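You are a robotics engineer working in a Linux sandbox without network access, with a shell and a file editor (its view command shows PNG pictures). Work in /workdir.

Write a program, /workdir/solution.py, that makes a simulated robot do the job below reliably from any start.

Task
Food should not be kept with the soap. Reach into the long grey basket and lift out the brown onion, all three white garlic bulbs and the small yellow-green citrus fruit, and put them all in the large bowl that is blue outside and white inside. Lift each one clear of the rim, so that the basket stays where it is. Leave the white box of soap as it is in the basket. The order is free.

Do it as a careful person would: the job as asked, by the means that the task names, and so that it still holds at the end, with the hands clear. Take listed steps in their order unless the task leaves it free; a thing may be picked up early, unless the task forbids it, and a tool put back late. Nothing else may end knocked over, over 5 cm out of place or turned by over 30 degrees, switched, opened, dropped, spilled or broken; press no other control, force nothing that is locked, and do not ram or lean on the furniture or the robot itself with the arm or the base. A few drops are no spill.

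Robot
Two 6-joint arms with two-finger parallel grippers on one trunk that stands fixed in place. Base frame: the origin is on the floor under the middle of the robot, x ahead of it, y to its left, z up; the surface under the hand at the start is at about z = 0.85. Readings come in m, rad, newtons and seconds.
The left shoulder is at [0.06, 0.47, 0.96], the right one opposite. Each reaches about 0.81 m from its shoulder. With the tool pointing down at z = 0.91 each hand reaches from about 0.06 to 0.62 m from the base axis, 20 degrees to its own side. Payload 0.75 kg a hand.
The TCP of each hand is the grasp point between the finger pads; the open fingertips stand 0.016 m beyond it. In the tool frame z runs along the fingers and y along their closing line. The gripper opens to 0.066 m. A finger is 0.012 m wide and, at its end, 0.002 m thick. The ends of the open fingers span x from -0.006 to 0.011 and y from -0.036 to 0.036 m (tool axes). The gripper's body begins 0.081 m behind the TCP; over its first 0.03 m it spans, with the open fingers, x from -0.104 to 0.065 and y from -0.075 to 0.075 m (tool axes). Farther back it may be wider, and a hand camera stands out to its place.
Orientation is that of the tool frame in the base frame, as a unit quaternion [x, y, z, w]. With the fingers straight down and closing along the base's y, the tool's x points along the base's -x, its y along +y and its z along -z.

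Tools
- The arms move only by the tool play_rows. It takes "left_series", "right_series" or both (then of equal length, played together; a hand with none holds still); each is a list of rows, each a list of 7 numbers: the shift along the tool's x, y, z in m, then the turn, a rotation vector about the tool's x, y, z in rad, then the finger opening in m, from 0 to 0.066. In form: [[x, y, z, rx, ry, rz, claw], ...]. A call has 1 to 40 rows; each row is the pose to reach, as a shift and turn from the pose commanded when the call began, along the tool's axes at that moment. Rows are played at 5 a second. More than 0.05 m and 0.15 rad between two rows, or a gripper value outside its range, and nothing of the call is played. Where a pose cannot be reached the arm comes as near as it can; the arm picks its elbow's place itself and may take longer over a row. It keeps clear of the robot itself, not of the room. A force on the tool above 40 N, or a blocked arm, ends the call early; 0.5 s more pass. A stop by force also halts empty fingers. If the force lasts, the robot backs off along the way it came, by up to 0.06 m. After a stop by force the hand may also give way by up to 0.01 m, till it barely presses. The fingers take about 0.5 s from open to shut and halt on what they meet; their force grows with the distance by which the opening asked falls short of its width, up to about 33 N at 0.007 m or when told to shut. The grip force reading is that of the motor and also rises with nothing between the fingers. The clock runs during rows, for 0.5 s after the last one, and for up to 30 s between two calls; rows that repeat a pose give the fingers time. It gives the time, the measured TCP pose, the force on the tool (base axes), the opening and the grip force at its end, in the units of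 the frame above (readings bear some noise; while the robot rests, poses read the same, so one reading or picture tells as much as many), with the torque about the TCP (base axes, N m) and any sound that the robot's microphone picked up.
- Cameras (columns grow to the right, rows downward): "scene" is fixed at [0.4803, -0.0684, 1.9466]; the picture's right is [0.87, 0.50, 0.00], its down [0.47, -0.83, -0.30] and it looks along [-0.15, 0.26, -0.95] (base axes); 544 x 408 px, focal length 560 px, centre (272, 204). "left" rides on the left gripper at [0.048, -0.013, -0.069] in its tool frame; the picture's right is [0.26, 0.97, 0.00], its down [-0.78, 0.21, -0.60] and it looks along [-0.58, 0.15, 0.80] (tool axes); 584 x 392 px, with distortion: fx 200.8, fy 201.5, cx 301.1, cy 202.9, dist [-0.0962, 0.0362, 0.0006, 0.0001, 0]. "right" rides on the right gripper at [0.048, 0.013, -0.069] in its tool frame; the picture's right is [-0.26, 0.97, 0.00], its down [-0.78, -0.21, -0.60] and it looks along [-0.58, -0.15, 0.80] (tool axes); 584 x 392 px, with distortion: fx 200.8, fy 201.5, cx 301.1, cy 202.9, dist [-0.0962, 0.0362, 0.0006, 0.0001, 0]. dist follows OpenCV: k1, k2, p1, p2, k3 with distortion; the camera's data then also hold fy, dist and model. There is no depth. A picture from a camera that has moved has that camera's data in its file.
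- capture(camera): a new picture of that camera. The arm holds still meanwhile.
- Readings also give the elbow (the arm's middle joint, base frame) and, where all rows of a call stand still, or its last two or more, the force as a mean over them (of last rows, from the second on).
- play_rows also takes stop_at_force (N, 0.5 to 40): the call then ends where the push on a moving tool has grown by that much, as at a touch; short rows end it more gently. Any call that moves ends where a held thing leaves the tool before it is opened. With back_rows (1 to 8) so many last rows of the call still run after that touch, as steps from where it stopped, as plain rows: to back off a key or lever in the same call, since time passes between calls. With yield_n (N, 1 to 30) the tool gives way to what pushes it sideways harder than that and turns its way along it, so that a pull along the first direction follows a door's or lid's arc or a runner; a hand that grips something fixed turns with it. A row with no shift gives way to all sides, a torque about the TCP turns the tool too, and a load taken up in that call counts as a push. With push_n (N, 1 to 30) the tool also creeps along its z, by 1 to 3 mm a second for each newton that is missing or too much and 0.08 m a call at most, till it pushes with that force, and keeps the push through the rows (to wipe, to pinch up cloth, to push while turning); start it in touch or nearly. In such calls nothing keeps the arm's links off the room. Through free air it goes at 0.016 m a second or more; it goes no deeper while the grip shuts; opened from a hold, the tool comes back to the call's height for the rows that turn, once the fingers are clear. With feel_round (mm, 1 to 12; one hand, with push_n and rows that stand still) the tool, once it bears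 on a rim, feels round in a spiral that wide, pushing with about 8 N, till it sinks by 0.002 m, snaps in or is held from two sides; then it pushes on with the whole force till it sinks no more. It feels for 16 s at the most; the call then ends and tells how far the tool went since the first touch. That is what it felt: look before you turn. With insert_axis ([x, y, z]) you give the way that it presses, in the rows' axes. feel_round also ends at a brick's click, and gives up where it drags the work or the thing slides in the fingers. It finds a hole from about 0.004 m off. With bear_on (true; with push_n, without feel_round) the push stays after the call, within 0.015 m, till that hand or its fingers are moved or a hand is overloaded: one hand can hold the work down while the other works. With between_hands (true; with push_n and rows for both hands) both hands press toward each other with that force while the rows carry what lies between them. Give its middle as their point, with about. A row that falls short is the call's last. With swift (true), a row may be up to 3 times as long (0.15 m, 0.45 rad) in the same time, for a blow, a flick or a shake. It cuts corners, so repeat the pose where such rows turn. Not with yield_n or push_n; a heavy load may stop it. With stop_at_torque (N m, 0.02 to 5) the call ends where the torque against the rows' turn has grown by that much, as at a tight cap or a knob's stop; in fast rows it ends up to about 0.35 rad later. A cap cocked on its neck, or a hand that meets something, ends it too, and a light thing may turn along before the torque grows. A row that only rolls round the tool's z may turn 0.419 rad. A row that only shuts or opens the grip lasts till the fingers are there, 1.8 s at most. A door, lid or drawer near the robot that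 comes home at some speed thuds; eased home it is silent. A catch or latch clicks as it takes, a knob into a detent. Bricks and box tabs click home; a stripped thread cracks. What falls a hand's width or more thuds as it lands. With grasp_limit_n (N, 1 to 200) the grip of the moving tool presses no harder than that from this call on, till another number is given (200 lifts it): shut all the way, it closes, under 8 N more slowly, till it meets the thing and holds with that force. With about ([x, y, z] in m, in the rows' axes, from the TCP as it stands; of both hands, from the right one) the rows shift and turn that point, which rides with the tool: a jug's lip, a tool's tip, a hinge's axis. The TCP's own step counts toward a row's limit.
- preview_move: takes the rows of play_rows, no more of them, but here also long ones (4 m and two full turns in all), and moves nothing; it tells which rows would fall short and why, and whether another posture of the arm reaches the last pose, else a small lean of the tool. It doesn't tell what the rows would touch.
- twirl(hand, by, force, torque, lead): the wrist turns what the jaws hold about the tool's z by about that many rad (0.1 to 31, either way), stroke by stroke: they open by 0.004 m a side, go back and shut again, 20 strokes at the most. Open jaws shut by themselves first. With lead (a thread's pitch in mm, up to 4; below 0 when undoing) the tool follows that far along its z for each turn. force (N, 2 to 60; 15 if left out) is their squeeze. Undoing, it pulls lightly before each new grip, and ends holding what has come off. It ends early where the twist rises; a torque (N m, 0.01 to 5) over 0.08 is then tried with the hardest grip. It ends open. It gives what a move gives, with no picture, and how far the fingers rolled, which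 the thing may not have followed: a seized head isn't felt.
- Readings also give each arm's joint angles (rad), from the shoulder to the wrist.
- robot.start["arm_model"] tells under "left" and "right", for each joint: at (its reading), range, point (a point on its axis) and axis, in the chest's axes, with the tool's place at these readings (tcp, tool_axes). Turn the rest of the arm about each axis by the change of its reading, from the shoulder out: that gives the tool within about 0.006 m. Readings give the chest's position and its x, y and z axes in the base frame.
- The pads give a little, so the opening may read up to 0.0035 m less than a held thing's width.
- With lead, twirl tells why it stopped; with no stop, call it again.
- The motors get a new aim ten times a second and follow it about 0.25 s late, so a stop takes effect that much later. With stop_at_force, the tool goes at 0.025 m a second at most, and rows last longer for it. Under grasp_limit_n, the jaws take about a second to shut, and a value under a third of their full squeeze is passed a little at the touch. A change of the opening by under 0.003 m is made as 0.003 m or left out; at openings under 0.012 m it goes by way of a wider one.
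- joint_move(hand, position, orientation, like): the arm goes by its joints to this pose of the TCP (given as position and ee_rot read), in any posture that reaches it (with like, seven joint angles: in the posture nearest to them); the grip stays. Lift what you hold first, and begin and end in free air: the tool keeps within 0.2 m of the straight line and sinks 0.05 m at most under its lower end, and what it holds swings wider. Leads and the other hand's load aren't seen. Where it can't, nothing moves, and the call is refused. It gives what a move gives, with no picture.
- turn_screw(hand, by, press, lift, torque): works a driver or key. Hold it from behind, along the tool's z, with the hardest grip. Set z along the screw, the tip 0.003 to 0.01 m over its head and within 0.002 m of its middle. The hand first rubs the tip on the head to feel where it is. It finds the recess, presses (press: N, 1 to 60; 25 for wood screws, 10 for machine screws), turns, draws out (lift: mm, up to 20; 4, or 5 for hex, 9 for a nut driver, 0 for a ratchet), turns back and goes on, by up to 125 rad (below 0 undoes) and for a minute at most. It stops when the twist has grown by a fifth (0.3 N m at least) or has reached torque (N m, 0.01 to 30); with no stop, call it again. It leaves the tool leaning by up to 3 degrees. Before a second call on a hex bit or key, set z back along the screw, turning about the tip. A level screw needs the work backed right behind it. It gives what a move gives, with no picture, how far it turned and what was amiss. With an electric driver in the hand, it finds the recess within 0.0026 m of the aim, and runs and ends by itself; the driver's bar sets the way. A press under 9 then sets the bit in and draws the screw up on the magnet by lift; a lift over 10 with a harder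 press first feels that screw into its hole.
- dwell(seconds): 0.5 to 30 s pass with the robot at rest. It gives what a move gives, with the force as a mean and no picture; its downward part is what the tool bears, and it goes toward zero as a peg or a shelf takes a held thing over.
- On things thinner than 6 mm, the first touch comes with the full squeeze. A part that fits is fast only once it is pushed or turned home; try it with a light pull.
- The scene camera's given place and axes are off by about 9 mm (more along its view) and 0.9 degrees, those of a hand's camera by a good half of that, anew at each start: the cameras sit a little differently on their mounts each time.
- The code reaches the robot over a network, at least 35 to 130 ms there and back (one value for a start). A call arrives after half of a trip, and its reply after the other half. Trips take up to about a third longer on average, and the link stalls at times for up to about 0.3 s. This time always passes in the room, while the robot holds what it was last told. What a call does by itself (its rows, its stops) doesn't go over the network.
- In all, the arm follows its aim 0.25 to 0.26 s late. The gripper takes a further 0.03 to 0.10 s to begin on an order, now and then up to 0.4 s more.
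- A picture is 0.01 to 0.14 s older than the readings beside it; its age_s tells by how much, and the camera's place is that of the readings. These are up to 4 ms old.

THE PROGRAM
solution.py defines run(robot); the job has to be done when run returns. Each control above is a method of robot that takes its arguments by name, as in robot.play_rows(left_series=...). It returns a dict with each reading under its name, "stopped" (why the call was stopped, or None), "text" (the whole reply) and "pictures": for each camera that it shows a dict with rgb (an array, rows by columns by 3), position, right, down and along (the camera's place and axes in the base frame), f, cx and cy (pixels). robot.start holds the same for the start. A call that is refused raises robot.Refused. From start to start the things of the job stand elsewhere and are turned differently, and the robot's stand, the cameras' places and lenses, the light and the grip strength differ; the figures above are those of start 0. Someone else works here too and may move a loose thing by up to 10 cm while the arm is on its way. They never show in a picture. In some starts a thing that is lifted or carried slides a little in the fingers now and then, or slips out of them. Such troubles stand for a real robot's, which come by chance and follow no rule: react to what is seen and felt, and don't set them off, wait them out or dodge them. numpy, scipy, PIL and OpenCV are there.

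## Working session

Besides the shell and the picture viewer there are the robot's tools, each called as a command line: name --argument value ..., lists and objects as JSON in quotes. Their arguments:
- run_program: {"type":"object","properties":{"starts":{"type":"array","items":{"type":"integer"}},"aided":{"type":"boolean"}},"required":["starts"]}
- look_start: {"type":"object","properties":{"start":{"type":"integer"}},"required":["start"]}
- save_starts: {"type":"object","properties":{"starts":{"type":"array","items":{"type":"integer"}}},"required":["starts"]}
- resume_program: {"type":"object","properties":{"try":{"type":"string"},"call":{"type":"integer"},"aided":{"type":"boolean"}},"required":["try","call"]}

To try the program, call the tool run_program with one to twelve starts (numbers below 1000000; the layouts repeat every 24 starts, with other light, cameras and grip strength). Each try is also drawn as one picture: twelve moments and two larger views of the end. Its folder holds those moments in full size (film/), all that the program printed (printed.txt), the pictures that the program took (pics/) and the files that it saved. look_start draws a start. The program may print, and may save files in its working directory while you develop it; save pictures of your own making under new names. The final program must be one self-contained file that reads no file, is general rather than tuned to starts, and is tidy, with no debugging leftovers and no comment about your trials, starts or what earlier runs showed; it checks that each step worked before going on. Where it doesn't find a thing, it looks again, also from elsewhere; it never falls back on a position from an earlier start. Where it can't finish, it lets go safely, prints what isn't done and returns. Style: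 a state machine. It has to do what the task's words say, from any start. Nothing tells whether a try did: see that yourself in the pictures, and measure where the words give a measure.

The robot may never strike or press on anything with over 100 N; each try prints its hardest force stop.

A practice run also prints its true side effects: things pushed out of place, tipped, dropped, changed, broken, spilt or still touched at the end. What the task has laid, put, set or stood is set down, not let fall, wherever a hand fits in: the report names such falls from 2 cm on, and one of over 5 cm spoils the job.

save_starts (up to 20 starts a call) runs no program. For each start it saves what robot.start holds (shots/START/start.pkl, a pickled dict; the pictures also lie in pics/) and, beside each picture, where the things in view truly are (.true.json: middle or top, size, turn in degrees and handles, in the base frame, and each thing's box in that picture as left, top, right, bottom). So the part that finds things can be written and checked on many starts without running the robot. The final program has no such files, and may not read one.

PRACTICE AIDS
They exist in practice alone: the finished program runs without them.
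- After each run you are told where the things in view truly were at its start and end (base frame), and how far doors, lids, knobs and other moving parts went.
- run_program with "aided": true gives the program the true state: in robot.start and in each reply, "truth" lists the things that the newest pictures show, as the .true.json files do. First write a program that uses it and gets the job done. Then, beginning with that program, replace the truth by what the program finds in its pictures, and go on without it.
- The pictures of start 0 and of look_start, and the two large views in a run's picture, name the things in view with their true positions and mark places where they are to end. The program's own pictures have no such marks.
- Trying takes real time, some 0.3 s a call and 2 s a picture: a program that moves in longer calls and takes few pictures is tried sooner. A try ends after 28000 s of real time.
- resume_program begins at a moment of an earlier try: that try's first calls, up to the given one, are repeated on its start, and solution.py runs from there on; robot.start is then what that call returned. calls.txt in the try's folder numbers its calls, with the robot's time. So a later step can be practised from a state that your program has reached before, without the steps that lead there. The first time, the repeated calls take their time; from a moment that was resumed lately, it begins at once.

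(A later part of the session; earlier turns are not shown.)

```bash
cd /workdir && cat build.sh && wc -l src/*.py dev/hooks.py && cat src/a_head.py src/d_arm.py
```

```text
#!/bin/bash
cd /workdir
python3 - <<'P'
import glob
parts=[open(f).read().strip('\n') for f in sorted(glob.glob('src/[a-z]_*.py'))]
open('dev/lib.py','w').write('\n\n\n'.join(parts)+'\n')
P
cat dev/hooks.py >> dev/lib.py
cp dev/lib.py solution.py
   40 src/a_head.py
  160 src/b_view.py
  303 src/c_things.py
  304 src/d_arm.py
  114 src/e_plan.py
  300 src/f_job.py
   53 dev/hooks.py
 1274 total
"""Moves the onion, the three garlic bulbs and the citrus fruit from the basket to the bowl.

The scene camera gives the layout.  The hand's camera then ties the hand to the rim of the
basket or of the bowl and guides the fingers.  Lengths are in metres, angles in radians.
"""
import copy
from collections import Counter, namedtuple

import cv2
import numpy as np
from scipy import ndimage
from scipy.spatial.transform import Rotation

COUNTER_Z = 0.85
COUNTER_MIDDLE, COUNTER_HALF = (0.58, 0.08), (0.38, 0.5)
HALF_WIDTH, FARTHEST = 0.55, 0.72
RADIUS = {"citrus": 0.0145, "onion": 0.028, "garlic": 0.0195}
WANTED = {"citrus": 1, "onion": 1, "garlic": 3}
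SPOKES = 48

UP = np.array([0.0, 0.0, 1.0])
BALL = np.array([np.divide(p, np.linalg.norm(p)) for p in np.array(list(np.ndindex(4, 4, 4))) - 1.5])


def turn(vector):
    return Rotation.from_rotvec(vector).as_matrix()


def turn_z(angle):
    return turn(np.multiply.outer(angle, UP))


def rotvec(matrix):
    return Rotation.from_matrix(matrix).as_rotvec()


def unit(vectors):
    return vectors / (np.linalg.norm(vectors, axis=-1, keepdims=True) + 1e-12)


# ---------------------------------------------------------------- the arms

UPPER_ARM = np.array([0.05955, 0.0, 0.3])
FOREARM, HAND = 0.3, 0.1998
JOINT_LIMITS = np.array([(-1.9, 1.9), (-1.2, 1.2), (0.49, 2.7), (-1.3, 1.3), (0.25, 2.15), (-2.7, 2.7)])
LAG = np.array([(-0.004, -0.036, -0.016, -0.005, -0.007, -0.005), (0.003, -0.005, 0.002, 0.006, 0.005, 0.005)])
LAG_RANGE = np.array([0.004, 0.02, 0.012, 0.008, 0.008, 0.006])
STRETCHED = 0.85
OPEN = 0.066
FINGERTIP = 0.016


def turn_y(angle):
    return turn(np.multiply.outer(angle, [0.0, 1.0, 0.0]))


def eased(steps):
    """Shares of a way, from a gentle start to a gentle end, in a little more than so many steps."""
    shares = np.linspace(0, 1, int(steps) + 3)[1:, None]
    return shares - 0.35 * np.sin(2 * np.pi * shares) / (2 * np.pi)


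def lean(heading, tilt, roll):
    """Tool axes with the fingers down, swung out towards heading by tilt and rolled."""
    return turn_z(heading) @ turn_y(-tilt) @ turn_z(roll) @ np.diag([-1.0, 1.0, -1.0])


def finger_points(opening, side):
    """Points on one finger in the tool frame; it tapers towards its tip."""
    return np.array([(x, side * (opening / 2 + y), FINGERTIP - back)
                     for back in np.linspace(0, 0.064, 9)
                     for x in (-0.0047 - 0.35 * back, 0.0, 0.0047 + max(0.23 * back, 0.7 * back - 0.022))
                     for y in (0.09 * back, 0.0025 + min(0.41 * back, 0.024))])


def hand_points(opening, sign):
    """Points on the fingers, their rail, the camera, the bracket opposite it and the wrist."""
    rail = [(x * min(0.033, 0.039 - 0.26 * abs(y)), y, z) for x in (-1, 0, 1)
            for y in np.linspace(-0.075, 0.075, 11) for z in (-0.07, -0.095)]
    camera = [(x, -sign * y, z) for y in (0.005, 0.023)
              for x, z in ((0.043, -0.075), (0.055, -0.068), (0.065, -0.081), (0.053, -0.09))]
    bracket = [(x, y, z) for y in (-0.022, 0.0, 0.022)
               for x, z in ((-0.06, -0.1), (-0.1, -0.094), (-0.113, -0.117))]
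    wrist = [(0.035 * np.cos(angle), 0.035 * np.sin(angle), z)
             for angle in np.arange(0, 6.2, np.pi / 4) for z in np.linspace(-0.115, -0.215, 6)]
    return np.concatenate([finger_points(opening, -1), finger_points(opening, 1), rail, camera, bracket, wrist])


def finger_outline(view, opening):
    """The edges that the camera sees of both fingers; the view is in the tool frame."""
    points, normals = [], []
    for side in (-1, 1):
        inner, outer = (np.array([x, side * opening / 2, FINGERTIP]) for x in (-0.0047, 0.0047))
        edges = [(inner, outer - inner, np.linspace(0.2, 0.8, 6)),
                 (inner, 0.03 * np.array([-0.353, side * 0.095, -1]), np.linspace(0.05, 1, 14)),
                 (outer + [0, side * 0.0025, 0], 0.03 * np.array([0.21, side * 0.418, -1]),
                  np.linspace(0.08, 1, 14))]
        for first, span, shares in edges:
            line = first + shares[:, None] * span
            across = unit(np.cross(span, line - view.position))
            inwards = np.sum(across * ([0, side * (opening / 2 + 0.003), 0] - line), axis=1)
            points.append(line)
            normals.append(across * np.sign(inwards)[:, None])
    return Outline(np.concatenate(points), np.concatenate(normals), view.grey / 255, None, 0.3)


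class Blocked(Exception):
    """A move ended early or could not be made."""


class Arm:
    """One arm with its hand camera.

    Its poses are given in the frame of the scene picture.  `error` holds the shift of that frame
    and the errors of the joint readings, as the hand camera finds them; `lag` holds how far each
    joint trails its command when it turns down or up.
    """

    def __init__(self, robot, side):
        self.robot, self.side = robot, side
        self.sign = 1 if side == "left" else -1
        start = robot.start
        self.shoulder = np.add(start["chest position"], start["arm_model"][side]["point"][1])
        self.error = np.zeros(9)
        self.lag = LAG.copy()
        self.opening = OPEN
        self.senses = np.array([-self.sign, 1, 1, -self.sign, 1, -self.sign])
        self.note(start)
        self.command = self.joints
        camera = View(start["pictures"][side])
        axes = Rotation.from_quat(start[side + "_ee_rot"]).as_matrix()
        self.mount = (camera.position - start[side + "_position"]) @ axes, axes.T @ camera.axes
        self.calibrated = self.anchored = False

    def note(self, reply):
        self.joints = np.delete(reply[self.side + "_joint angles"], 2) * self.senses
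        self.width = reply[self.side + "_grip_width"]

    def heading(self, point):
        return np.arctan2(point[1] - self.shoulder[1], point[0] - self.shoulder[0])

    def forward(self, joints):
        upper = turn_z(joints[0]) @ turn_y(joints[1])
        fore = upper @ turn_y(joints[2])
        axes = fore @ turn_z(joints[3]) @ turn_y(joints[4]) @ turn_z(joints[5])
        return self.shoulder + upper @ UPPER_ARM + FOREARM * fore[:, 2] + HAND * axes[:, 2], axes

    def pose(self, error=None):
        """Position and axes of the tool."""
        error = self.error if error is None else error
        position, axes = self.forward(self.joints + error[3:])
        return position + error[:3], axes

    def solids(self):
        """Convex sets of points round the upper arm, the forearm and the hand."""
        position, axes = self.pose()
        elbow = self.shoulder + turn_z(self.joints[0]) @ turn_y(self.joints[1]) @ UPPER_ARM
        wrist = position - HAND * axes[:, 2]
        links = [np.r_[start + 0.06 * BALL, end + 0.06 * BALL] for start, end in ((self.shoulder, elbow), (elbow, wrist))]
        return [*links, position + hand_points(OPEN, self.sign) @ axes.T]

    def joints_for(self, position, axes):
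        """Joint readings, elbow up, for one pose or for many; NaN where out of reach."""
        wrist = position - self.error[:3] - HAND * axes[..., 2] - self.shoulder
        upper, crook = np.linalg.norm(UPPER_ARM), np.arctan2(UPPER_ARM[0], UPPER_ARM[2])
        cosine = (np.sum(wrist ** 2, axis=-1) - upper ** 2 - FOREARM ** 2) / (2 * upper * FOREARM)
        bend = np.arccos(np.where(np.abs(cosine) <= 1, cosine, np.nan))
        waist = np.arctan2(wrist[..., 1], wrist[..., 0])
        slope = (np.arctan2(np.hypot(wrist[..., 0], wrist[..., 1]), wrist[..., 2])
                 - np.arctan2(FOREARM * np.sin(bend), upper + FOREARM * np.cos(bend)))
        pitch = slope + bend
        fore = np.stack([np.cos(waist) * np.sin(pitch), np.sin(waist) * np.sin(pitch), np.cos(pitch)], -1)
        aside = np.stack([-np.sin(waist), np.cos(waist), 0 * waist], -1)
        local = np.stack([np.cross(aside, fore), aside, fore], axis=-2) @ axes
        return np.stack([waist, slope - crook, bend + crook,
                         np.arctan2(local[..., 1, 2], local[..., 0, 2]),
                         np.arccos(np.clip(local[..., 2, 2], -1, 1)),
                         np.arctan2(local[..., 2, 1], -local[..., 2, 0])], axis=-1) - self.error[3:]

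    def reaches(self, position, axes, spare=0.0):
        joints = self.joints_for(position, axes)
        return np.all((joints > JOINT_LIMITS[:, 0] + spare) & (joints < JOINT_LIMITS[:, 1] - spare), axis=-1)

    def reachable_axes(self, position, axes, elbow=0.6):
        """These axes, swung outwards as little as the arm needs to reach the position with a bent elbow."""
        aside = turn_z(self.heading(position))[:, 1]
        swung = turn(np.multiply.outer(-np.arange(0, 1.2, 0.005), aside)) @ axes
        usable = swung[self.reaches(position, swung, spare=0.04)]
        if not len(usable):
            raise Blocked("out of reach")
        return usable[np.argmax(self.joints_for(position, usable)[:, 2] > elbow)]

    def raised(self, joints, height):
        """These joints with the shoulder turned so that the tool is at a height, the arm a little straighter."""
        reach = self.forward(joints + self.error[3:])[0] + self.error[:3] - self.shoulder
        angle = np.diff(np.arcsin(np.array([reach[2], height - self.shoulder[2]]) / np.linalg.norm(reach)))[0]
        return np.maximum(joints - angle * np.array([0, 0.87, 0.22, 0, 0.1, 0]), JOINT_LIMITS[:, 0])

    def commands(self, path):
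        """Commands for a path of joint readings, each joint led by its lag, and its last sense of turning."""
        last, lead, sense, commands = self.joints, self.command - self.joints, np.zeros(6), []
        for joints in path:
            turning = np.abs(joints - last) > 0.0015
            sense = np.where(turning, np.sign(joints - last), sense)
            lead = np.where(turning, np.where(sense > 0, self.lag[1], self.lag[0]), lead)
            last = np.where(turning, joints, last)
            commands.append(np.maximum(joints + lead, JOINT_LIMITS[:, 0] - 0.05))
        return commands, sense

    def learn_lag(self, start, sense):
        for row, way in enumerate((-1, 1)):
            shown = (sense == way) & (way * (self.joints - start) > 0.006)
            learnt = np.clip(self.command - self.joints, LAG[row] - LAG_RANGE, LAG[row] + LAG_RANGE)
            self.lag[row] = np.where(shown, learnt, self.lag[row])

    def conclude(self, reply, command):
        """Takes in the reply to a command; raises Blocked where the call ended early."""
        self.note(reply)
        trouble = reply["stopped"] or ("out of reach" if "out of reach" in reply["text"] else None)
        self.command = self.joints if trouble else command
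        if trouble:
            raise Blocked(trouble)

    def play(self, commands, **options):
        """Plays joint commands as rows, with more rows between those that lie far apart."""
        steps = [self.command]
        for command in commands:
            (old, frame), (new, axes) = self.forward(steps[-1]), self.forward(command)
            count = max(np.linalg.norm(new - old) / 0.045, np.linalg.norm(rotvec(frame.T @ axes)) / 0.13)
            steps += list(np.linspace(steps[-1], command, int(count) + 2)[1:])
        for first in range(1, len(steps), 30):
            part, (origin, frame) = steps[first:first + 30], self.forward(self.command)
            rows = [np.r_[(position - origin) @ frame, rotvec(frame.T @ axes), self.opening].tolist()
                    for position, axes in map(self.forward, part)]
            self.conclude(self.robot.play_rows(**{self.side + "_series": rows}, **options), part[-1])

    def follow(self, path):
        """Takes the joints along a path of readings."""
        start, (commands, sense) = self.joints, self.commands(path)
        self.play(commands)
        self.learn_lag(start, sense)

    def ease(self, goal, pace=0.02):
        """Goes gently to these joint readings, evenly in the joints."""
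        distance = np.linalg.norm(self.forward(goal)[0] - self.forward(self.joints)[0])
        self.follow(self.joints + eased(distance / pace) * (goal - self.joints))

    def swing(self, goal):
        """Goes briskly to these joint readings and lets the arm settle."""
        if np.isnan(goal).any():
            raise Blocked("out of reach")
        start = self.joints
        (command,), sense = self.commands([goal])
        position, axes = self.forward(command)
        try:
            reply = self.robot.joint_move(hand=self.side, position=position.tolist(),
                                          orientation=Rotation.from_matrix(axes).as_quat().tolist(),
                                          like=np.insert(command * self.senses, 2, 0.0).tolist())
        except self.robot.Refused:
            debug('  refused', start.round(2), goal.round(2), __import__('sys').exc_info()[1])
            self.insist(lambda: self.ease(goal))
            return
        self.conclude(reply, command)
        self.note(self.robot.dwell(seconds=0.5))
        self.learn_lag(start, sense)

    def insist(self, action):
        """Repeats an action that is stopped while the arm is stretched, where friction reads as force."""
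        for _ in range(3):
            try:
                return action()
            except Blocked:
                debug('  insist')
                if self.joints[2] > STRETCHED:
                    raise
        return action()

    def travel(self, position, axes):
        """Goes to a position by the joints, with the axes as near to these as it can."""
        self.swing(self.joints_for(position, self.reachable_axes(position, axes)))

    def move(self, position, axes, pace=0.02):
        """Goes a short way along a straight line."""
        origin, frame = self.pose()
        rotation = rotvec(frame.T @ axes)
        shares = eased(max(np.linalg.norm(position - origin) / pace, np.linalg.norm(rotation) / 0.08))
        path = self.joints_for(origin + shares * (position - origin), frame @ turn(shares * rotation))
        if np.isnan(path[-1]).any():
            raise Blocked("out of reach")
        self.follow(path[np.isfinite(path[:, 2])])

    def grip(self, opening, rows=3, **options):
        """Moves the fingers while the joints rest in the middle of their friction."""
        self.opening = opening
        self.play([self.joints + self.lag.mean(axis=0)] * rows, **options)

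    def camera_at(self, position, axes):
        return position + axes @ self.mount[0], axes @ self.mount[1]

    def picture(self):
        return View(self.robot.capture(camera=self.side)["pictures"][self.side])

    def calibrate(self):
        """Finds how the camera sits on the hand, from the fingers before a white ground."""
        view = self.picture()

        def model(values):
            placed = view.placed(self.mount[0] + values[:3], turn(values[3:]) @ self.mount[1])
            return placed, [finger_outline(placed, self.width)]

        fit = fit_outlines(model, np.zeros(6), [0.006] * 3 + [0.008] * 3, (30, 20, 10, 6, 4, 3, 3), noise=1.5)
        if fit.support > 0.6:
            placed, _ = model(fit.values)
            self.mount, self.calibrated = (placed.position, placed.axes), True
        debug('calibrate', mm(fit.values), '%.2f' % fit.support)

    def look(self, *solids):
        """A view from the hand, with the fingers and these solids of the tool frame masked."""
        fingers = [finger_points(self.width, side) for side in (-1, 1)]
        return self.sight(self.picture().placed(*self.mount).hiding(*fingers, *solids, margin=3))

    def sight(self, view, error=None):
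        return view.placed(*self.camera_at(*self.pose(error)))

    def anchor(self, view, landmarks):
        """Corrects `error` so that the landmarks' outlines lie where the view shows them, if it does.

        At first, and after a failure, it also looks far from where the hand believes itself to be.
        """
        def model(error):
            placed = self.sight(view, error)
            return placed, landmarks(placed)

        priors = [(self.error, 0.008, 0.012)] + ([] if self.anchored else [(np.zeros(9), 0.025, 0.035)])
        fits = [fit_outlines(model, prior + np.r_[shift, np.zeros(6)], [doubt, doubt, 0.004] + [joint_doubt] * 6,
                             (20, 12, 8, 6, 5, 5), prior=prior)
                for prior, doubt, joint_doubt in priors
                for shift in ground_grid((0, 0), (doubt, doubt), doubt, 0).reshape(-1, 3)]
        fit = max(fits, key=lambda f: f.support * f.seen)
        debug('  anchor %.2f %.2f' % (fit.support, fit.seen), mm(self.pose(fit.values)[0] - self.pose()[0]), np.degrees(rotvec(self.pose(fit.values)[1] @ self.pose()[1].T)).round(1))
        self.anchored = fit.support > 0.55 and fit.seen > 0.1
        if self.anchored:
            self.error = fit.values
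        return self.anchored
```

```bash
cd /workdir && cat src/f_job.py
```

```text
# ---------------------------------------------------------------- the job

ORDER = ("citrus", "garlic", "onion")
CARRY_Z = 1.02
HOVER = 0.1
GRIP_FORCE = 15
MAX_ROUNDS, MAX_TROUBLES = 24, 10


class Job:
    """The state machine: each state is a method that returns the next one, or None at the end."""

    def __init__(self, robot):
        self.robot = robot
        self.arms = [Arm(robot, side) for side in ("left", "right")]
        self.first_view = self.survey_view = View(robot.start["pictures"]["scene"])
        self.layout = Layout()
        self.target = self.grasp = self.in_hand = self.picked_at = None
        self.rounds = self.troubles = 0
        self.tried = []

    def run(self):
        state = self.begin
        while state:
            debug('--', state.__name__)
            try:
                state = state()
            except (Blocked, self.robot.Refused) as trouble:
                print(f"{state.__name__}: {trouble}")
                debug('  TROUBLE', trouble)
                self.troubles += 1
                if state == self.give_up:
                    return
                state = self.withdraw if self.troubles < MAX_TROUBLES else self.give_up

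    # ---- helpers

    def scene(self):
        return self.without_arms(View(self.robot.capture(camera="scene")["pictures"]["scene"]))

    def without_arms(self, view):
        return view.hiding(*(solid for arm in self.arms for solid in arm.solids()))

    def has_moved(self, flat):
        """Whether a new picture of the scene shows the thing elsewhere than the survey did."""
        (old, before), (new, after) = (flat.fitted(view, flat.pose)
                                       for view in (self.without_arms(self.survey_view), self.scene()))
        debug('  moved?', mm(new.centre - old.centre), '%.2f %.2f' % (before.support, after.support))
        return after.support < 0.6 * before.support or np.linalg.norm(new.centre - old.centre) > 0.005

    def holding(self):
        return self.arm.opening == 0 and self.arm.width > 0.8 * self.target.radius

    def park(self, arm):
        place = np.array([0.28, 0.42 * arm.sign, 1.13])
        arm.travel(place, lean(arm.heading(place), 0.1, 0.0))

    def rise(self):
        """Takes the hand up: out of the bowl by the shoulder, from the counter backwards first."""
        arm, layout = self.arm, self.layout
        position, axes = arm.pose()
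        if position[2] > CARRY_Z - 0.02:
            return
        if layout.bowl.holds(position):
            arm.insist(lambda: arm.ease(arm.raised(arm.joints, CARRY_Z)))
            return
        if position[2] < Basket.TOP and not layout.basket.holds(position):
            position -= 0.08 * axes[:, 2]
            arm.insist(lambda: arm.move(position, arm.reachable_axes(position, axes), pace=0.015))
        elbow = min(arm.joints[2] - 0.02, STRETCHED)
        for height in [*np.arange(position[2] + 0.035, Bowl.TOP + 0.02, 0.035), CARRY_Z]:
            position[2] = height
            arm.insist(lambda: arm.move(position, arm.reachable_axes(position, axes, elbow), pace=0.015))

    def go_over_bowl(self):
        arm, bowl = self.arm, self.layout.bowl
        heading = arm.heading(bowl.centre)
        place = np.r_[bowl.centre[:2], CARRY_Z] - 0.09 * turn_z(heading)[:, 0]
        arm.travel(place, lean(heading, 0.3, 0.0))

    def look_over(self, arm, place):
        """Adds to the layout what the hand's camera and the scene camera show with the hand near a place."""
        heading = arm.heading(place)
        position = np.r_[place[:2], 1.08] - 0.1 * turn_z(heading)[:, 0]
        if not 0.2 < np.linalg.norm(position - arm.shoulder) < 0.68 or position[1] * arm.sign < -0.15:
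            return
        arm.travel(position, lean(heading, 0.25, 0.0))
        perceive(self.layout, self.scene(), self.first_view)
        view, known = arm.look(), self.layout.flats()
        if known:
            arm.anchor(view, lambda placed: [flat.outline(placed) for flat in known])
        perceive(self.layout, arm.sight(view), self.first_view)

    def stand_off(self, back):
        return self.target.centre - (self.grasp.short + back) * self.grasp.axes[:, 2]

    def sight_target(self, view, doubt):
        """Updates the target from a view; False if the view shows that it is not there."""
        target = self.target
        fit = target.fit(view, doubt, 0.002, self.layout.shown(view, target))
        debug('  ball moved', mm(fit.values[:3] - target.centre), 'r', mm(fit.values[3]), '%.2f %.2f' % (fit.support, fit.seen), 'in tool', mm((fit.values[:3] - self.arm.pose()[0]) @ self.arm.pose()[1]))
        if fit.seen < 0.35:
            return True
        there = fit.support + max(ball_scores(view, target.kind, fit.values[:3]), 0.0) > 0.7
        if there:
            target.centre = fit.values[:3]
        return there

    # ---- states

    def begin(self):
        for arm in self.arms:
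            self.park(arm)
        return self.survey

    def survey(self):
        """Finds everything anew in a picture of the scene."""
        self.rounds += 1
        if self.rounds > MAX_ROUNDS:
            return self.give_up
        self.layout = Layout(food=[Food(self.target.kind, self.arm.pose()[0])] if self.holding() else [])
        self.survey_view = self.scene()
        perceive(self.layout, self.survey_view, self.first_view)
        return self.decide() or self.search

    def decide(self):
        """The state that the layout calls for; None while too little has been found."""
        layout = self.layout
        if not layout.complete():
            return None
        if self.holding():
            del layout.food[0]
            return self.carry
        if layout.outside_bowl():
            return self.choose
        return None if layout.missing() else self.finish

    def search(self):
        """Looks again from over the bowl's foot, the bowl, the basket and the counter, with either hand."""
        bowl, basket = self.layout.bowl, self.layout.basket
        for arm in self.arms:
            places = [bowl.centre - bowl.RIM * unit(bowl.centre - arm.shoulder), bowl.centre] if bowl else []
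            places += [basket.centre] if basket else []
            for place in places + [(0.42, 0.0), (0.6, 0.25 * arm.sign)]:
                self.look_over(arm, place)
                state = self.decide()
                if state:
                    self.park(arm)
                    return state
            self.park(arm)
        return self.give_up

    def choose(self):
        """Picks the next food, the least tried first, and the arm that can best move it."""
        def rank(food):
            return sum(food.distance(place) < 0 for place in self.tried), ORDER.index(food.kind), food.centre[1]

        for food in sorted(self.layout.outside_bowl(), key=rank):
            options = []
            for arm in self.arms:
                grasp = plan_grasp(arm, self.layout, food)
                release = grasp and plan_release(arm, self.layout, food.kind, grasp.short * UP)
                if release:
                    options.append((grasp.score + 0.3 * release.score, arm, grasp))
            if options:
                _, self.arm, self.grasp = max(options, key=lambda option: option[0])
                self.target = food
                debug(self.arm.side, food.kind, 'clear', mm(self.grasp.clearance))
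                return self.hover if self.arm.calibrated and self.arm.anchored else self.calibrate
        return self.give_up

    def calibrate(self):
        """Finds the camera's place on the hand, and the hand's place in the scene, over the bowl."""
        arm, bowl = self.arm, self.layout.bowl
        heading = arm.heading(bowl.centre)
        arm.grip(OPEN)
        self.go_over_bowl()
        if not arm.calibrated:
            arm.travel(bowl.centre + turn_z(heading) @ [-0.1, 0.0, 0.055], lean(heading, 0.44, 0.0))
            arm.calibrate()
            self.go_over_bowl()
        anchored = arm.anchor(arm.look(), lambda view: [bowl.outline(view)])
        return self.hover if anchored and (arm.calibrated or self.rounds > 8) else self.withdraw

    def hover(self):
        """Looks at the target from a hand's breadth away and settles the grasp."""
        arm, layout, target = self.arm, self.layout, self.target
        self.tried.append(target.centre)
        above = self.stand_off(HOVER)
        arm.travel(np.r_[above[:2], CARRY_Z + 0.01], self.grasp.axes)
        arm.opening = self.grasp.opening
        arm.insist(lambda: arm.move(above, arm.reachable_axes(above, self.grasp.axes)))
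        view = arm.look()
        if not arm.anchor(view, layout.landmarks(arm.sight(view), target.centre)):
            return self.withdraw
        if not self.sight_target(arm.sight(view), 0.004):
            return self.withdraw
        self.grasp = plan_grasp(arm, layout, target, keep=self.grasp.axes)
        debug('  clear', self.grasp and (mm(self.grasp.clearance), 'short', mm(self.grasp.short), 'turn', np.degrees(rotvec(self.grasp.axes @ arm.pose()[1].T)).round()))
        return self.descend if self.grasp else self.withdraw

    def descend(self):
        """Brings the open fingers round the target in stages, looking after each."""
        arm, target, axes = self.arm, self.target, self.grasp.axes
        above = target.radius + 0.019 - self.grasp.short
        for back in (0.055, above, 0.0) if above < 0.04 else (above + 0.003, 0.0):
            for _ in range(3):
                arm.insist(lambda: arm.move(self.stand_off(back), axes, pace=0.012))
                if not self.sight_target(arm.look(), 0.003):
                    return self.withdraw
                miss = (self.stand_off(back) - arm.pose()[0]) @ axes
                debug('  miss', mm(miss))
                if back > 0.05 or np.linalg.norm(miss * [0.6, 1.0, 0.0 if back else 0.5]) < 0.0035:
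                    break
                arm.move(self.stand_off(back + 0.025), axes)
            else:
                return self.withdraw
        return self.close

    def close(self):
        arm = self.arm
        arm.grip(0.0, rows=6, grasp_limit_n=GRIP_FORCE)
        debug('  width', mm(arm.width))
        if not 1.4 < arm.width / self.target.radius < 2.4:
            arm.grip(self.grasp.opening)
            return self.withdraw
        position, axes = self.picked_at = arm.pose()
        self.in_hand = (self.target.centre - position) @ axes * [1, 0, 1]
        self.layout.food.remove(self.target)
        return self.lift

    def lift(self):
        self.rise()
        debug('  width', mm(self.arm.width))
        return self.carry if self.holding() else self.withdraw

    def carry(self):
        """Takes the food over the bowl and ties the hand to the bowl's rim."""
        arm, bowl = self.arm, self.layout.bowl
        self.go_over_bowl()
        view = arm.look(self.in_hand + 1.3 * self.target.radius * BALL)
        if not self.holding() or not arm.anchor(view, lambda placed: [bowl.outline(placed)]):
            return self.withdraw
        return self.set_down

    def set_down(self):
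        """Lowers the food to a free place in the bowl."""
        arm, bowl = self.arm, self.layout.bowl
        release = plan_release(arm, self.layout, self.target.kind, self.in_hand)
        if not release:
            return self.give_up
        debug('  release', mm(release.centre - bowl.centre), 'clear', mm(release.clearance), 'fall', mm(release.fall), 'tilt', round(np.degrees(np.arccos(-release.axes[2, 2]))))
        goal = arm.joints_for(release.position, release.axes)
        arm.swing(arm.raised(goal, CARRY_Z))
        if self.has_moved(bowl):
            return self.withdraw
        arm.ease(arm.raised(goal, release.position[2] + 0.03))
        for _ in range(2):
            arm.ease(goal, pace=0.01)
            fall = release.fall + arm.pose()[0][2] - release.position[2]
            debug('  at', mm(arm.pose()[0] - release.position), mm(arm.width), arm.look() and '')
            if fall < max(release.fall + 0.003, 0.012):
                break
        return self.let_go if fall < MAX_FALL else self.withdraw

    def let_go(self):
        arm = self.arm
        opening = min(OPEN, arm.width + 0.012)
        arm.insist(lambda: arm.grip(opening, rows=4))
        return self.withdraw

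    def withdraw(self):
        if self.arm.opening == 0 and not self.holding():
            self.arm.grip(0.03)
        self.rise()
        self.park(self.arm)
        return self.survey

    def finish(self):
        print("Done: the onion, the three garlic bulbs and the citrus fruit are in the bowl.")

    def give_up(self):
        """Says what is not done, puts back what the hand holds and takes the hand clear."""
        arm, layout = self.arm, self.layout
        done = Counter(food.kind for food in layout.food if layout.bowl and layout.bowl.holds(food.centre))
        print("Not done; not seen in the bowl:", ", ".join((Counter(WANTED) - done).elements()))
        if self.holding():
            position, axes = self.picked_at
            self.rise()
            arm.travel(np.r_[position[:2], CARRY_Z], axes)
            for height in (0.04, 0.002):
                arm.move(position + height * UP, axes, pace=0.012)
            arm.grip(self.grasp.opening)
        self.rise()
        self.park(arm)


def run(robot):
    Job(robot).run()
```

```bash
cd /workdir && cat src/b_view.py src/c_things.py
```

```text
# ---------------------------------------------------------------- pictures

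class View:
    """A picture with its camera; in `evidence`, each kind of food is brighter than its ground."""

    def __init__(self, picture):
        self.position = np.array(picture["position"], float)
        axes = np.column_stack([picture["right"], picture["down"], picture["along"]])
        self.axes = Rotation.from_matrix(axes).as_matrix()
        self.focal = np.array([picture["f"], picture.get("fy", picture["f"])])
        self.centre = np.array([picture["cx"], picture["cy"]]) - 0.5
        self.dist = np.array(picture.get("dist", np.zeros(5)), float)
        rgb = cv2.GaussianBlur(np.asarray(picture["rgb"], np.float32), (0, 0), 0.6)
        self.grey = rgb.mean(axis=2)
        self.light = np.log(self.grey + 20)
        self.hidden = np.zeros(self.grey.shape, np.float32)
        logs = np.log(rgb + 8)
        red, yellow = logs[..., 0] - logs[..., 1], logs[..., 1] - logs[..., 2]
        neutral = (self.grey > 50) & (self.grey < 240) & (np.hypot(red, yellow) < 0.3)
        neutral = neutral if neutral.any() else ~neutral
        red, yellow = red - np.median(red[neutral]), yellow - np.median(yellow[neutral])
        self.warm = cv2.GaussianBlur(red + yellow, (0, 0), 0.8) * ramp(self.grey, 12, 30)
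        citrus = ramp(yellow, 0.3, 0.8) * ramp(red, -0.2, -0.05) * ramp(yellow - 3 * red, 0.0, 0.3)
        self.evidence = {"citrus": citrus,
                         "onion": ramp(red + yellow, 0.14, 0.36) * ramp(red, 0.02, 0.08) * (1 - citrus),
                         "garlic": self.light + 7 * np.clip(self.warm, -0.03, 0.2)}

    def placed(self, position, axes):
        other = copy.copy(self)
        other.position, other.axes = position, axes
        return other

    def project(self, points):
        """Pixels of points; those outside the lens's field land far off the picture."""
        local = (points - self.position) @ self.axes
        depth = np.maximum(local[..., 2], 1e-4)
        x, y = local[..., 0] / depth, local[..., 1] / depth
        r2 = np.minimum(x * x + y * y, 5.0)
        k1, k2, p1, p2, k3 = self.dist
        gain = 1 + r2 * (k1 + r2 * (k2 + r2 * k3))
        bent = np.stack([x * gain + 2 * p1 * x * y + p2 * (r2 + 2 * x * x),
                         y * gain + 2 * p2 * x * y + p1 * (r2 + 2 * y * y)], axis=-1)
        return np.clip(bent * self.focal + self.centre, -5000, 5000)

    def read(self, image, pixels):
        """Values of an image at pixels; NaN where these are off the picture or hidden."""
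        masked = np.where(self.hidden > 0, np.nan, image).astype(np.float32)
        where = [pixels[..., 1].ravel(), pixels[..., 0].ravel()]
        values = ndimage.map_coordinates(masked, where, order=1, cval=np.nan, prefilter=False)
        return values.reshape(pixels.shape[:-1])

    def hiding(self, *solids, margin=2):
        """The same view without the pixels that the given convex sets of points cover."""
        other = copy.copy(self)
        mask = np.zeros(self.grey.shape, np.uint8)
        for points in solids:
            ahead = points[(points - self.position) @ self.axes[:, 2] > 0.004]
            if len(ahead) > 2:
                hull = cv2.convexHull(np.round(self.project(ahead)).astype(np.int32))
                cv2.fillConvexPoly(mask, hull, 1)
        mask = cv2.dilate(mask, np.ones((2 * margin + 1,) * 2, np.uint8))
        other.hidden = np.maximum(self.hidden, mask)
        return other


def ramp(values, low, high):
    return np.clip((values - low) / (high - low), 0.0, 1.0)


def ground_grid(middle, half, step, z):
    """Points of a level square grid, indexed by x and y."""
    xs, ys = (np.arange(m - h, m + h + step / 2, step) for m, h in zip(middle[:2], half))
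    x, y = np.meshgrid(xs, ys, indexing="ij")
    return np.stack([x, y, np.full_like(x, z)], axis=-1)


def rounded_box(half_x, half_y, corner, spacing):
    """Points round a level rectangle with round corners, and their outward normals."""
    points, normals = [], []
    for quarter in range(4):
        a, b = (half_x, half_y) if quarter % 2 == 0 else (half_y, half_x)
        side = np.arange(corner - b + spacing / 2, b - corner, spacing)
        arc = np.arange(spacing / 2, corner * np.pi / 2, spacing) / max(corner, 1e-9)
        out = np.column_stack([np.cos(arc), np.sin(arc), 0 * arc])
        spin = turn_z(quarter * np.pi / 2).T
        points += [np.column_stack([0 * side + a, side, 0 * side]) @ spin,
                   ([a - corner, b - corner, 0] + corner * out) @ spin]
        normals += [np.tile(spin[0], (len(side), 1)), out @ spin]
    return np.concatenate(points), np.concatenate(normals)


def ball_spokes(view, centres, count):
    """Unit vectors across the line of sight, all round each centre."""
    sight = unit(centres - view.position)
    first = unit(np.cross(sight, view.axes[:, 1]))
    second = np.cross(sight, first)
    angles = np.linspace(0, 2 * np.pi, count, endpoint=False)[:, None]
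    return first[..., None, :] * np.cos(angles) + second[..., None, :] * np.sin(angles)


Outline = namedtuple("Outline", "points normals image line contrast")
Fit = namedtuple("Fit", "values support seen")


def find_edges(view, outline, reach):
    """Pixels of the edges (or light lines) nearest an outline, with normals and weights."""
    pixels = view.project(outline.points)
    tangents = np.cross(outline.normals, UP) if outline.line is not None else None
    stride = view.project(outline.points + 0.001 * outline.normals) - pixels
    normals = unit(stride)
    if tangents is not None:
        along = unit(view.project(outline.points + 0.001 * tangents) - pixels)
        normals = unit(stride - along * np.sum(stride * along, axis=1, keepdims=True))
    offsets = np.arange(-reach, reach + 0.25, 0.5)
    probes = pixels[:, None] + offsets[:, None] * normals[:, None]
    gap = np.full(len(pixels), 1.5)
    if outline.line:
        gap = np.clip(np.sum(stride * normals, axis=1) * outline.line * 1000, 2.0, 14.0)
    aside = (gap[:, None] * normals)[:, None]
    inner, outer = (view.read(outline.image, probes + s * aside) for s in (-1, 1))
    if outline.line:
        middle = sum(view.read(outline.image, probes + s * aside) for s in (-0.3, 0, 0.3)) / 3
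        response = np.minimum(middle - 0.5 * (inner + outer), 2.5 * (middle - np.fmax(inner, outer)))
    else:
        response = inner - outer
    seen = np.isfinite(response[:, len(offsets) // 2])
    response = np.nan_to_num(response, nan=-1.0)
    best = np.argmax(response * (1 - 0.4 * (offsets / reach) ** 2), axis=1)
    rows = np.arange(len(pixels))
    weights = ramp(response[rows, best] / outline.contrast, 0.4, 1.0) * seen
    return probes[rows, best], normals, weights, seen


def fit_outlines(model, start, spread, reaches, prior=None, noise=4.0):
    """Fits values so that model(values), a view and its outlines, lies on the picture's edges."""
    values, spread = np.array(start, float), np.array(spread, float)
    prior = values.copy() if prior is None else prior

    def pixels_at(trial):
        view, outlines = model(trial)
        return view.project(np.concatenate([o.points for o in outlines]))

    for reach in reaches:
        view, outlines = model(values)
        found = [find_edges(view, outline, reach) for outline in outlines]
        edges, normals, weights, seen = (np.concatenate(part) for part in zip(*found))
        pixels = pixels_at(values)
        slopes = np.column_stack([np.sum((pixels_at(values + step) - pixels) * normals, axis=1)
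                                  for step in np.diag(spread * 0.01)]) * 100
        misses = np.sum((edges - pixels) * normals, axis=1)
        change = np.zeros(len(values))
        for width in np.geomspace(reach, max(0.25 * reach, 0.8), 5):
            trust = weights / (1 + ((misses - slopes @ change) / width) ** 2) ** 2 / noise ** 2
            change = np.linalg.solve(slopes.T @ (slopes * trust[:, None]) + np.eye(len(values)),
                                     slopes.T @ (misses * trust) + (prior - values) / spread)
        values += change * spread
    agree = weights * (np.abs(misses - slopes @ change) < 0.5 * reach)
    return Fit(values, agree.sum() / max(seen.sum(), 1), seen.mean())


# ---------------------------------------------------------------- the things

def corner_distance(first, second):
    """Signed distance to the region in which both signed distances are negative."""
    return np.hypot(np.maximum(first, 0), np.maximum(second, 0)) + np.minimum(np.maximum(first, second), 0)


class Flat:
    """A thing whose level top outline is known; its pose is x, y and yaw."""

    def __init__(self, pose):
        self.pose = np.array(pose, float)
        self.centre = np.array([pose[0], pose[1], self.TOP])
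        self.axes = turn_z(pose[2])

    def local(self, points):
        return (points - self.centre) @ self.axes

    def outline(self, view, size=1.0):
        points, normals = self.SHAPE
        return Outline(self.centre + size * points @ self.axes.T, normals @ self.axes.T,
                       view.light, self.LINE, self.CONTRAST)

    @classmethod
    def fitted(cls, view, pose, reaches=(5, 4, 3, 2, 2)):
        fit = fit_outlines(lambda v: (view, [cls(v[:3]).outline(view, v[3])]), (*pose, 1.0),
                           (0.02, 0.02, 0.2, 0.02), reaches, noise=2.0)
        return cls(fit.values[:3]), fit

    @classmethod
    def find(cls, view, middle=COUNTER_MIDDLE, half=COUNTER_HALF):
        """Tries the outline at every place and turn, then fits the best; None if none fits."""
        step = 0.002
        grid = ground_grid(middle, half, step, cls.TOP)
        maps = cls.edge_maps(view.read(view.light, view.project(grid)))
        trials = []
        for yaw in cls.YAWS:
            points, normals = (part @ turn_z(yaw).T for part in cls.SHAPE)
            size = int(np.abs(points).max() / step) + 2
            cells = np.round(points[:, :2] / step).astype(int) + size
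            score = 0
            for image, weights in zip(maps, cls.edge_weights(normals)):
                kernel = np.zeros((2 * size + 1,) * 2, np.float32)
                np.add.at(kernel, tuple(cells.T), weights)
                score = score + cv2.filter2D(image, -1, kernel, borderType=cv2.BORDER_CONSTANT)
            for _ in range(3):
                row, column = np.unravel_index(np.argmax(score), score.shape)
                trials.append((score[row, column], *grid[row, column, :2], yaw))
                score[max(row - 3, 0):row + 4, max(column - 3, 0):column + 4] = -np.inf
        fits = [cls.fitted(view, trial[1:]) for trial in sorted(trials, reverse=True)[:5]]
        found, fit = max(fits, key=lambda pair: pair[1].support * pair[1].seen)
        return found if fit.support > cls.SUPPORT and fit.support * fit.seen > 0.3 else None

    @staticmethod
    def edge_maps(plan):
        slopes = np.nan_to_num(np.gradient(cv2.GaussianBlur(plan, (0, 0), 1.0)))
        return list((slopes / (np.hypot(*slopes) + 0.05)).astype(np.float32))

    @staticmethod
    def edge_weights(normals):
        return [-normals[:, 0], -normals[:, 1]]


class Soap(Flat):
    TOP, HEIGHT, HALF = 0.915, 0.061, (0.044, 0.017)
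    SHAPE, YAWS = rounded_box(*HALF, 0.0, 0.003), np.radians(np.arange(0, 180, 6))
    LINE, CONTRAST, SUPPORT = 0.0, 0.12, 0.6

    def corners(self):
        signs = np.array([(x, y, z) for x in (-1, 1) for y in (-1, 1) for z in (-1, 0)])
        return self.centre + signs * [*self.HALF, self.HEIGHT] @ self.axes.T

    def distance(self, points):
        local = self.local(points)
        beside = corner_distance(np.abs(local[..., 0]) - self.HALF[0], np.abs(local[..., 1]) - self.HALF[1])
        return corner_distance(beside, local[..., 2])


class Vessel(Flat):
    """An open container; wall() is the signed distance out from its inner wall."""

    def holds(self, point):
        return self.wall(np.array([point[0], point[1], min(point[2], self.TOP)])) < 0

    def solid(self):
        points = np.array([ground_grid(self.centre, (0.18, 0.18), 0.004, z)
                           for z in np.linspace(COUNTER_Z, self.TOP, 5)])
        return points[self.wall(points) < 0.008]

    def distance(self, points, from_inside=False):
        wall = self.wall(points)
        return corner_distance(-wall if from_inside else wall - 0.008, points[..., 2] - self.TOP)


class Bowl(Vessel):
    TOP, FLOOR, RIM = 0.949, 0.858, 0.1245
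    SHAPE, YAWS = rounded_box(RIM, RIM, RIM, 0.005), (0.0,)
    LINE, CONTRAST, SUPPORT = 0.0, 0.3, 0.45
    FLAT, CURVE, CURVE_Z = 0.012, 0.1075, 0.962

    def beyond_flat(self, points):
        return np.maximum(np.linalg.norm(points[..., :2] - self.centre[:2], axis=-1) - self.FLAT, 0)

    def wall(self, points):
        return np.hypot(self.beyond_flat(points), np.maximum(self.CURVE_Z - points[..., 2], 0)) - self.CURVE

    def resting(self, points, radius):
        """Centres of balls that touch the bowl's inside over these places."""
        drop = np.sqrt(np.maximum((self.CURVE - radius) ** 2 - self.beyond_flat(points) ** 2, 0))
        heights = np.maximum(self.CURVE_Z - drop, self.FLOOR + radius)
        return np.concatenate([points[..., :2], heights[..., None]], axis=-1)


class Basket(Vessel):
    TOP, FLOOR = 0.919, 0.854
    SHAPE, YAWS = rounded_box(0.161, 0.072, 0.022, 0.005), np.radians(np.arange(0, 180, 2))
    LINE, CONTRAST, SUPPORT = 0.006, 0.15, 0.6
    INSIDE, CORNER, FLARE = (0.157, 0.067), 0.018, 0.2

    def wall(self, points):
        local = self.local(points)
        along, across = (np.abs(local[..., i]) - self.INSIDE[i] + self.CORNER for i in (0, 1))
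        return corner_distance(along, across) - self.CORNER - self.FLARE * np.minimum(local[..., 2], 0)

    @staticmethod
    def edge_maps(plan):
        disc = cv2.getStructuringElement(cv2.MORPH_ELLIPSE, (7, 7))
        lines = cv2.morphologyEx(np.nan_to_num(plan, nan=9.0), cv2.MORPH_TOPHAT, disc)
        lines = np.where(np.isnan(plan), 0, ramp(lines, 0.08, 0.3)).astype(np.float32)
        return [cv2.GaussianBlur(lines, (0, 0), 1.0) - cv2.GaussianBlur(lines, (0, 0), 5.0)]

    @staticmethod
    def edge_weights(normals):
        return [np.ones(len(normals))]


class Food:
    """A piece of food, taken as a ball."""

    def __init__(self, kind, centre, radius=None):
        self.kind, self.centre, self.radius = kind, np.array(centre, float), radius or RADIUS[kind]

    def distance(self, points):
        """Distance from the ball and from the space under it."""
        offsets = points - self.centre
        return np.hypot(np.hypot(offsets[..., 0], offsets[..., 1]), np.maximum(offsets[..., 2], 0)) - self.radius

    def outline(self, view, shown=slice(None)):
        spokes = ball_spokes(view, self.centre, SPOKES)[shown]
        cone = self.radius / np.sqrt(1 - min(self.radius / np.linalg.norm(self.centre - view.position), 0.9) ** 2)
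        return Outline(self.centre + cone * spokes, spokes, view.evidence[self.kind], None, 0.3)

    def fit(self, view, doubt, height_doubt, shown=np.ones(SPOKES, bool)):
        """Fits centre and radius to the shown part of the outline."""
        start = np.r_[self.centre, self.radius]
        if shown.sum() < 8:
            return Fit(start, 0.0, 0.0)
        size = view.focal[0] * self.radius / np.linalg.norm(self.centre - view.position)
        fit = fit_outlines(lambda v: (view, [Food(self.kind, v[:3], v[3]).outline(view, shown)]), start,
                           (doubt, doubt, height_doubt, 0.04 * self.radius),
                           [max(2.0, share * size) for share in (0.4, 0.3, 0.2, 0.2)])
        return fit._replace(seen=fit.seen * shown.mean())


class Layout:
    """Where the basket, the bowl, the soap and the food are."""

    def __init__(self, basket=None, bowl=None, soap=None, food=()):
        self.basket, self.bowl, self.soap, self.food = basket, bowl, soap, list(food)

    def flats(self):
        return [flat for flat in (self.basket, self.bowl, self.soap) if flat]

    def complete(self):
        return len(self.flats()) == 3

    def vessel_at(self, point):
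        return next((vessel for vessel in (self.basket, self.bowl) if vessel.holds(point)), None)

    def floor_at(self, point):
        vessel = self.vessel_at(point)
        return vessel.FLOOR if vessel else COUNTER_Z

    def missing(self):
        return Counter(WANTED) - Counter(food.kind for food in self.food)

    def outside_bowl(self):
        return [food for food in self.food if not self.bowl.holds(food.centre)]

    def clearance(self, points, target):
        """Distance of points from all that stands round the target, the floor aside."""
        home = self.vessel_at(target.centre)
        distances = [vessel.distance(points, vessel is home) for vessel in (self.basket, self.bowl)]
        distances += [HALF_WIDTH - np.abs(points[..., 1])]
        distances += [thing.distance(points) for thing in [self.soap, *self.food]
                      if thing is not target and np.linalg.norm(thing.centre - target.centre) < 0.2]
        return np.min(distances, axis=0)

    def visible(self, eyes, points, target):
        """Whether each eye sees its points past all that stands round the target, with room to spare."""
        ranges = np.geomspace(0.005, 0.08, 12)
        rays = points[..., None, :] + ranges[:, None] * unit(eyes[..., None, :] - points)[..., None, :]
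        return np.all(self.clearance(rays, target) > np.minimum(0.25 * ranges - 0.002, 0.004), axis=-1)

    def shown(self, view, food):
        """Which points of the food's outline the view shows."""
        return self.visible(view.position, food.outline(view).points, food)

    def landmarks(self, view, point):
        """A function that gives, for views near this one, the outlines of the things round a point."""
        near = [(food, self.shown(view, food)) for food in self.outside_bowl() if food.distance(point) < 0.12]
        flats = [flat for flat in self.flats() if flat.distance(point) < 0.12]
        return lambda placed: ([flat.outline(placed) for flat in flats]
                               + [food.outline(placed, shown) for food, shown in near if shown.any()])


# ---------------------------------------------------------------- finding the food

def rings(view, image, kind, centres, shares):
    """Values of an image on circles round each centre, at these shares of the food's radius."""
    spokes = ball_spokes(view, centres, 20) * RADIUS[kind]
    return [view.read(image, view.project(centres[..., None, :] + share * spokes)) for share in shares]


def mean_round(values):
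    return np.nansum(values, axis=-1) / np.maximum(np.isfinite(values).sum(axis=-1), 13)


def ball_scores(view, kind, centres):
    """How well a ball of this kind of food at each centre matches the picture, up to 1."""
    core, inner, outer = rings(view, view.evidence[kind], kind, centres, (0.3, 0.72, 1.3))
    return mean_round(np.clip(np.minimum(inner, core + 0.3) - outer, -1, 1))


def shadow_scores(view, kind, centres):
    """The same for white food on a white ground, which shows only by its shaded edge."""
    core, *edge, outer = rings(view, 2 * view.warm - view.light, kind, centres, (0.45, 0.8, 0.95, 1.1, 1.45))
    return mean_round(ramp(np.max(edge, axis=0) - 0.5 * (core + np.fmin(outer, core)), 0.03, 0.12))


def pick_out(layout, kind, centres, scores, least):
    """Adds the best matches, as far as such food is missing and there is room for it."""
    while layout.missing()[kind]:
        for other in layout.food:
            scores = np.where(other.distance(centres) < 0.5 * RADIUS[kind], -1.0, scores)
        best = np.argmax(scores)
        if scores[best] < least:
            return
        near = np.linalg.norm(centres - centres[best], axis=1) < 0.7 * RADIUS[kind]
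        layout.food.append(Food(kind, centres[near & (scores > scores[best] - 0.03)].mean(axis=0)))
        debug('  ', kind, mm(layout.food[-1].centre), '%.2f' % scores[best])


def find_in_basket(layout, view):
    basket, known = layout.basket, len(layout.food)
    view = view.hiding(layout.soap.corners(), margin=1)
    places = ground_grid((0, 0), (0.145, 0.055), 0.003, 0).reshape(-1, 3) @ basket.axes.T + basket.centre
    for kind in layout.missing():
        places[:, 2] = basket.FLOOR + 0.9 * RADIUS[kind]
        pick_out(layout, kind, places, ball_scores(view, kind, places), 0.6)
    for food in layout.food[known:]:
        food.centre = food.fit(view, 0.01, 0.001).values[:3]


def find_in_bowl(layout, view):
    bowl = layout.bowl
    places = ground_grid(bowl.centre, (0.07, 0.07), 0.002, 0).reshape(-1, 3)
    places = places[np.linalg.norm(places[:, :2] - bowl.centre[:2], axis=1) < 0.07]
    for kind in layout.missing():
        centres = bowl.resting(places, RADIUS[kind])
        if kind == "garlic":
            view = view.hiding(*(food.outline(view).points for food in layout.food), margin=1)
            pick_out(layout, kind, centres, shadow_scores(view, kind, centres), 0.85)
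        else:
            pick_out(layout, kind, centres, ball_scores(view, kind, centres), 0.4)


def find_on_counter(layout, view, first_view):
    """Adds food that lies on the counter where the first view showed none."""
    places = ground_grid(COUNTER_MIDDLE, COUNTER_HALF, 0.004, 0).reshape(-1, 3)
    places = places[places[:, 0] < FARTHEST]
    view, first_view = (v.hiding(layout.basket.solid(), layout.bowl.solid(), margin=1) for v in (view, first_view))
    for kind in layout.missing():
        places[:, 2] = COUNTER_Z + 0.9 * RADIUS[kind]
        centres = places[np.minimum(layout.basket.wall(places), layout.bowl.wall(places)) > RADIUS[kind]]
        centres = centres[view.read(view.warm, view.project(centres)) > 0.03]
        if len(centres):
            scores = ball_scores(view, kind, centres) - np.maximum(ball_scores(first_view, kind, centres), 0)
            pick_out(layout, kind, centres, scores, 0.7)


def perceive(layout, view, first_view):
    """Adds to the layout what it lacks and the view shows."""
    layout.basket = layout.basket or Basket.find(view)
    layout.bowl = layout.bowl or Bowl.find(view)
    if layout.basket:
        layout.soap = layout.soap or Soap.find(view, layout.basket.centre, (0.17, 0.17))
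    if layout.soap:
        find_in_basket(layout, view)
    if layout.bowl:
        find_in_bowl(layout, view)
    if layout.complete() and layout.missing():
        find_on_counter(layout, view, first_view)
```

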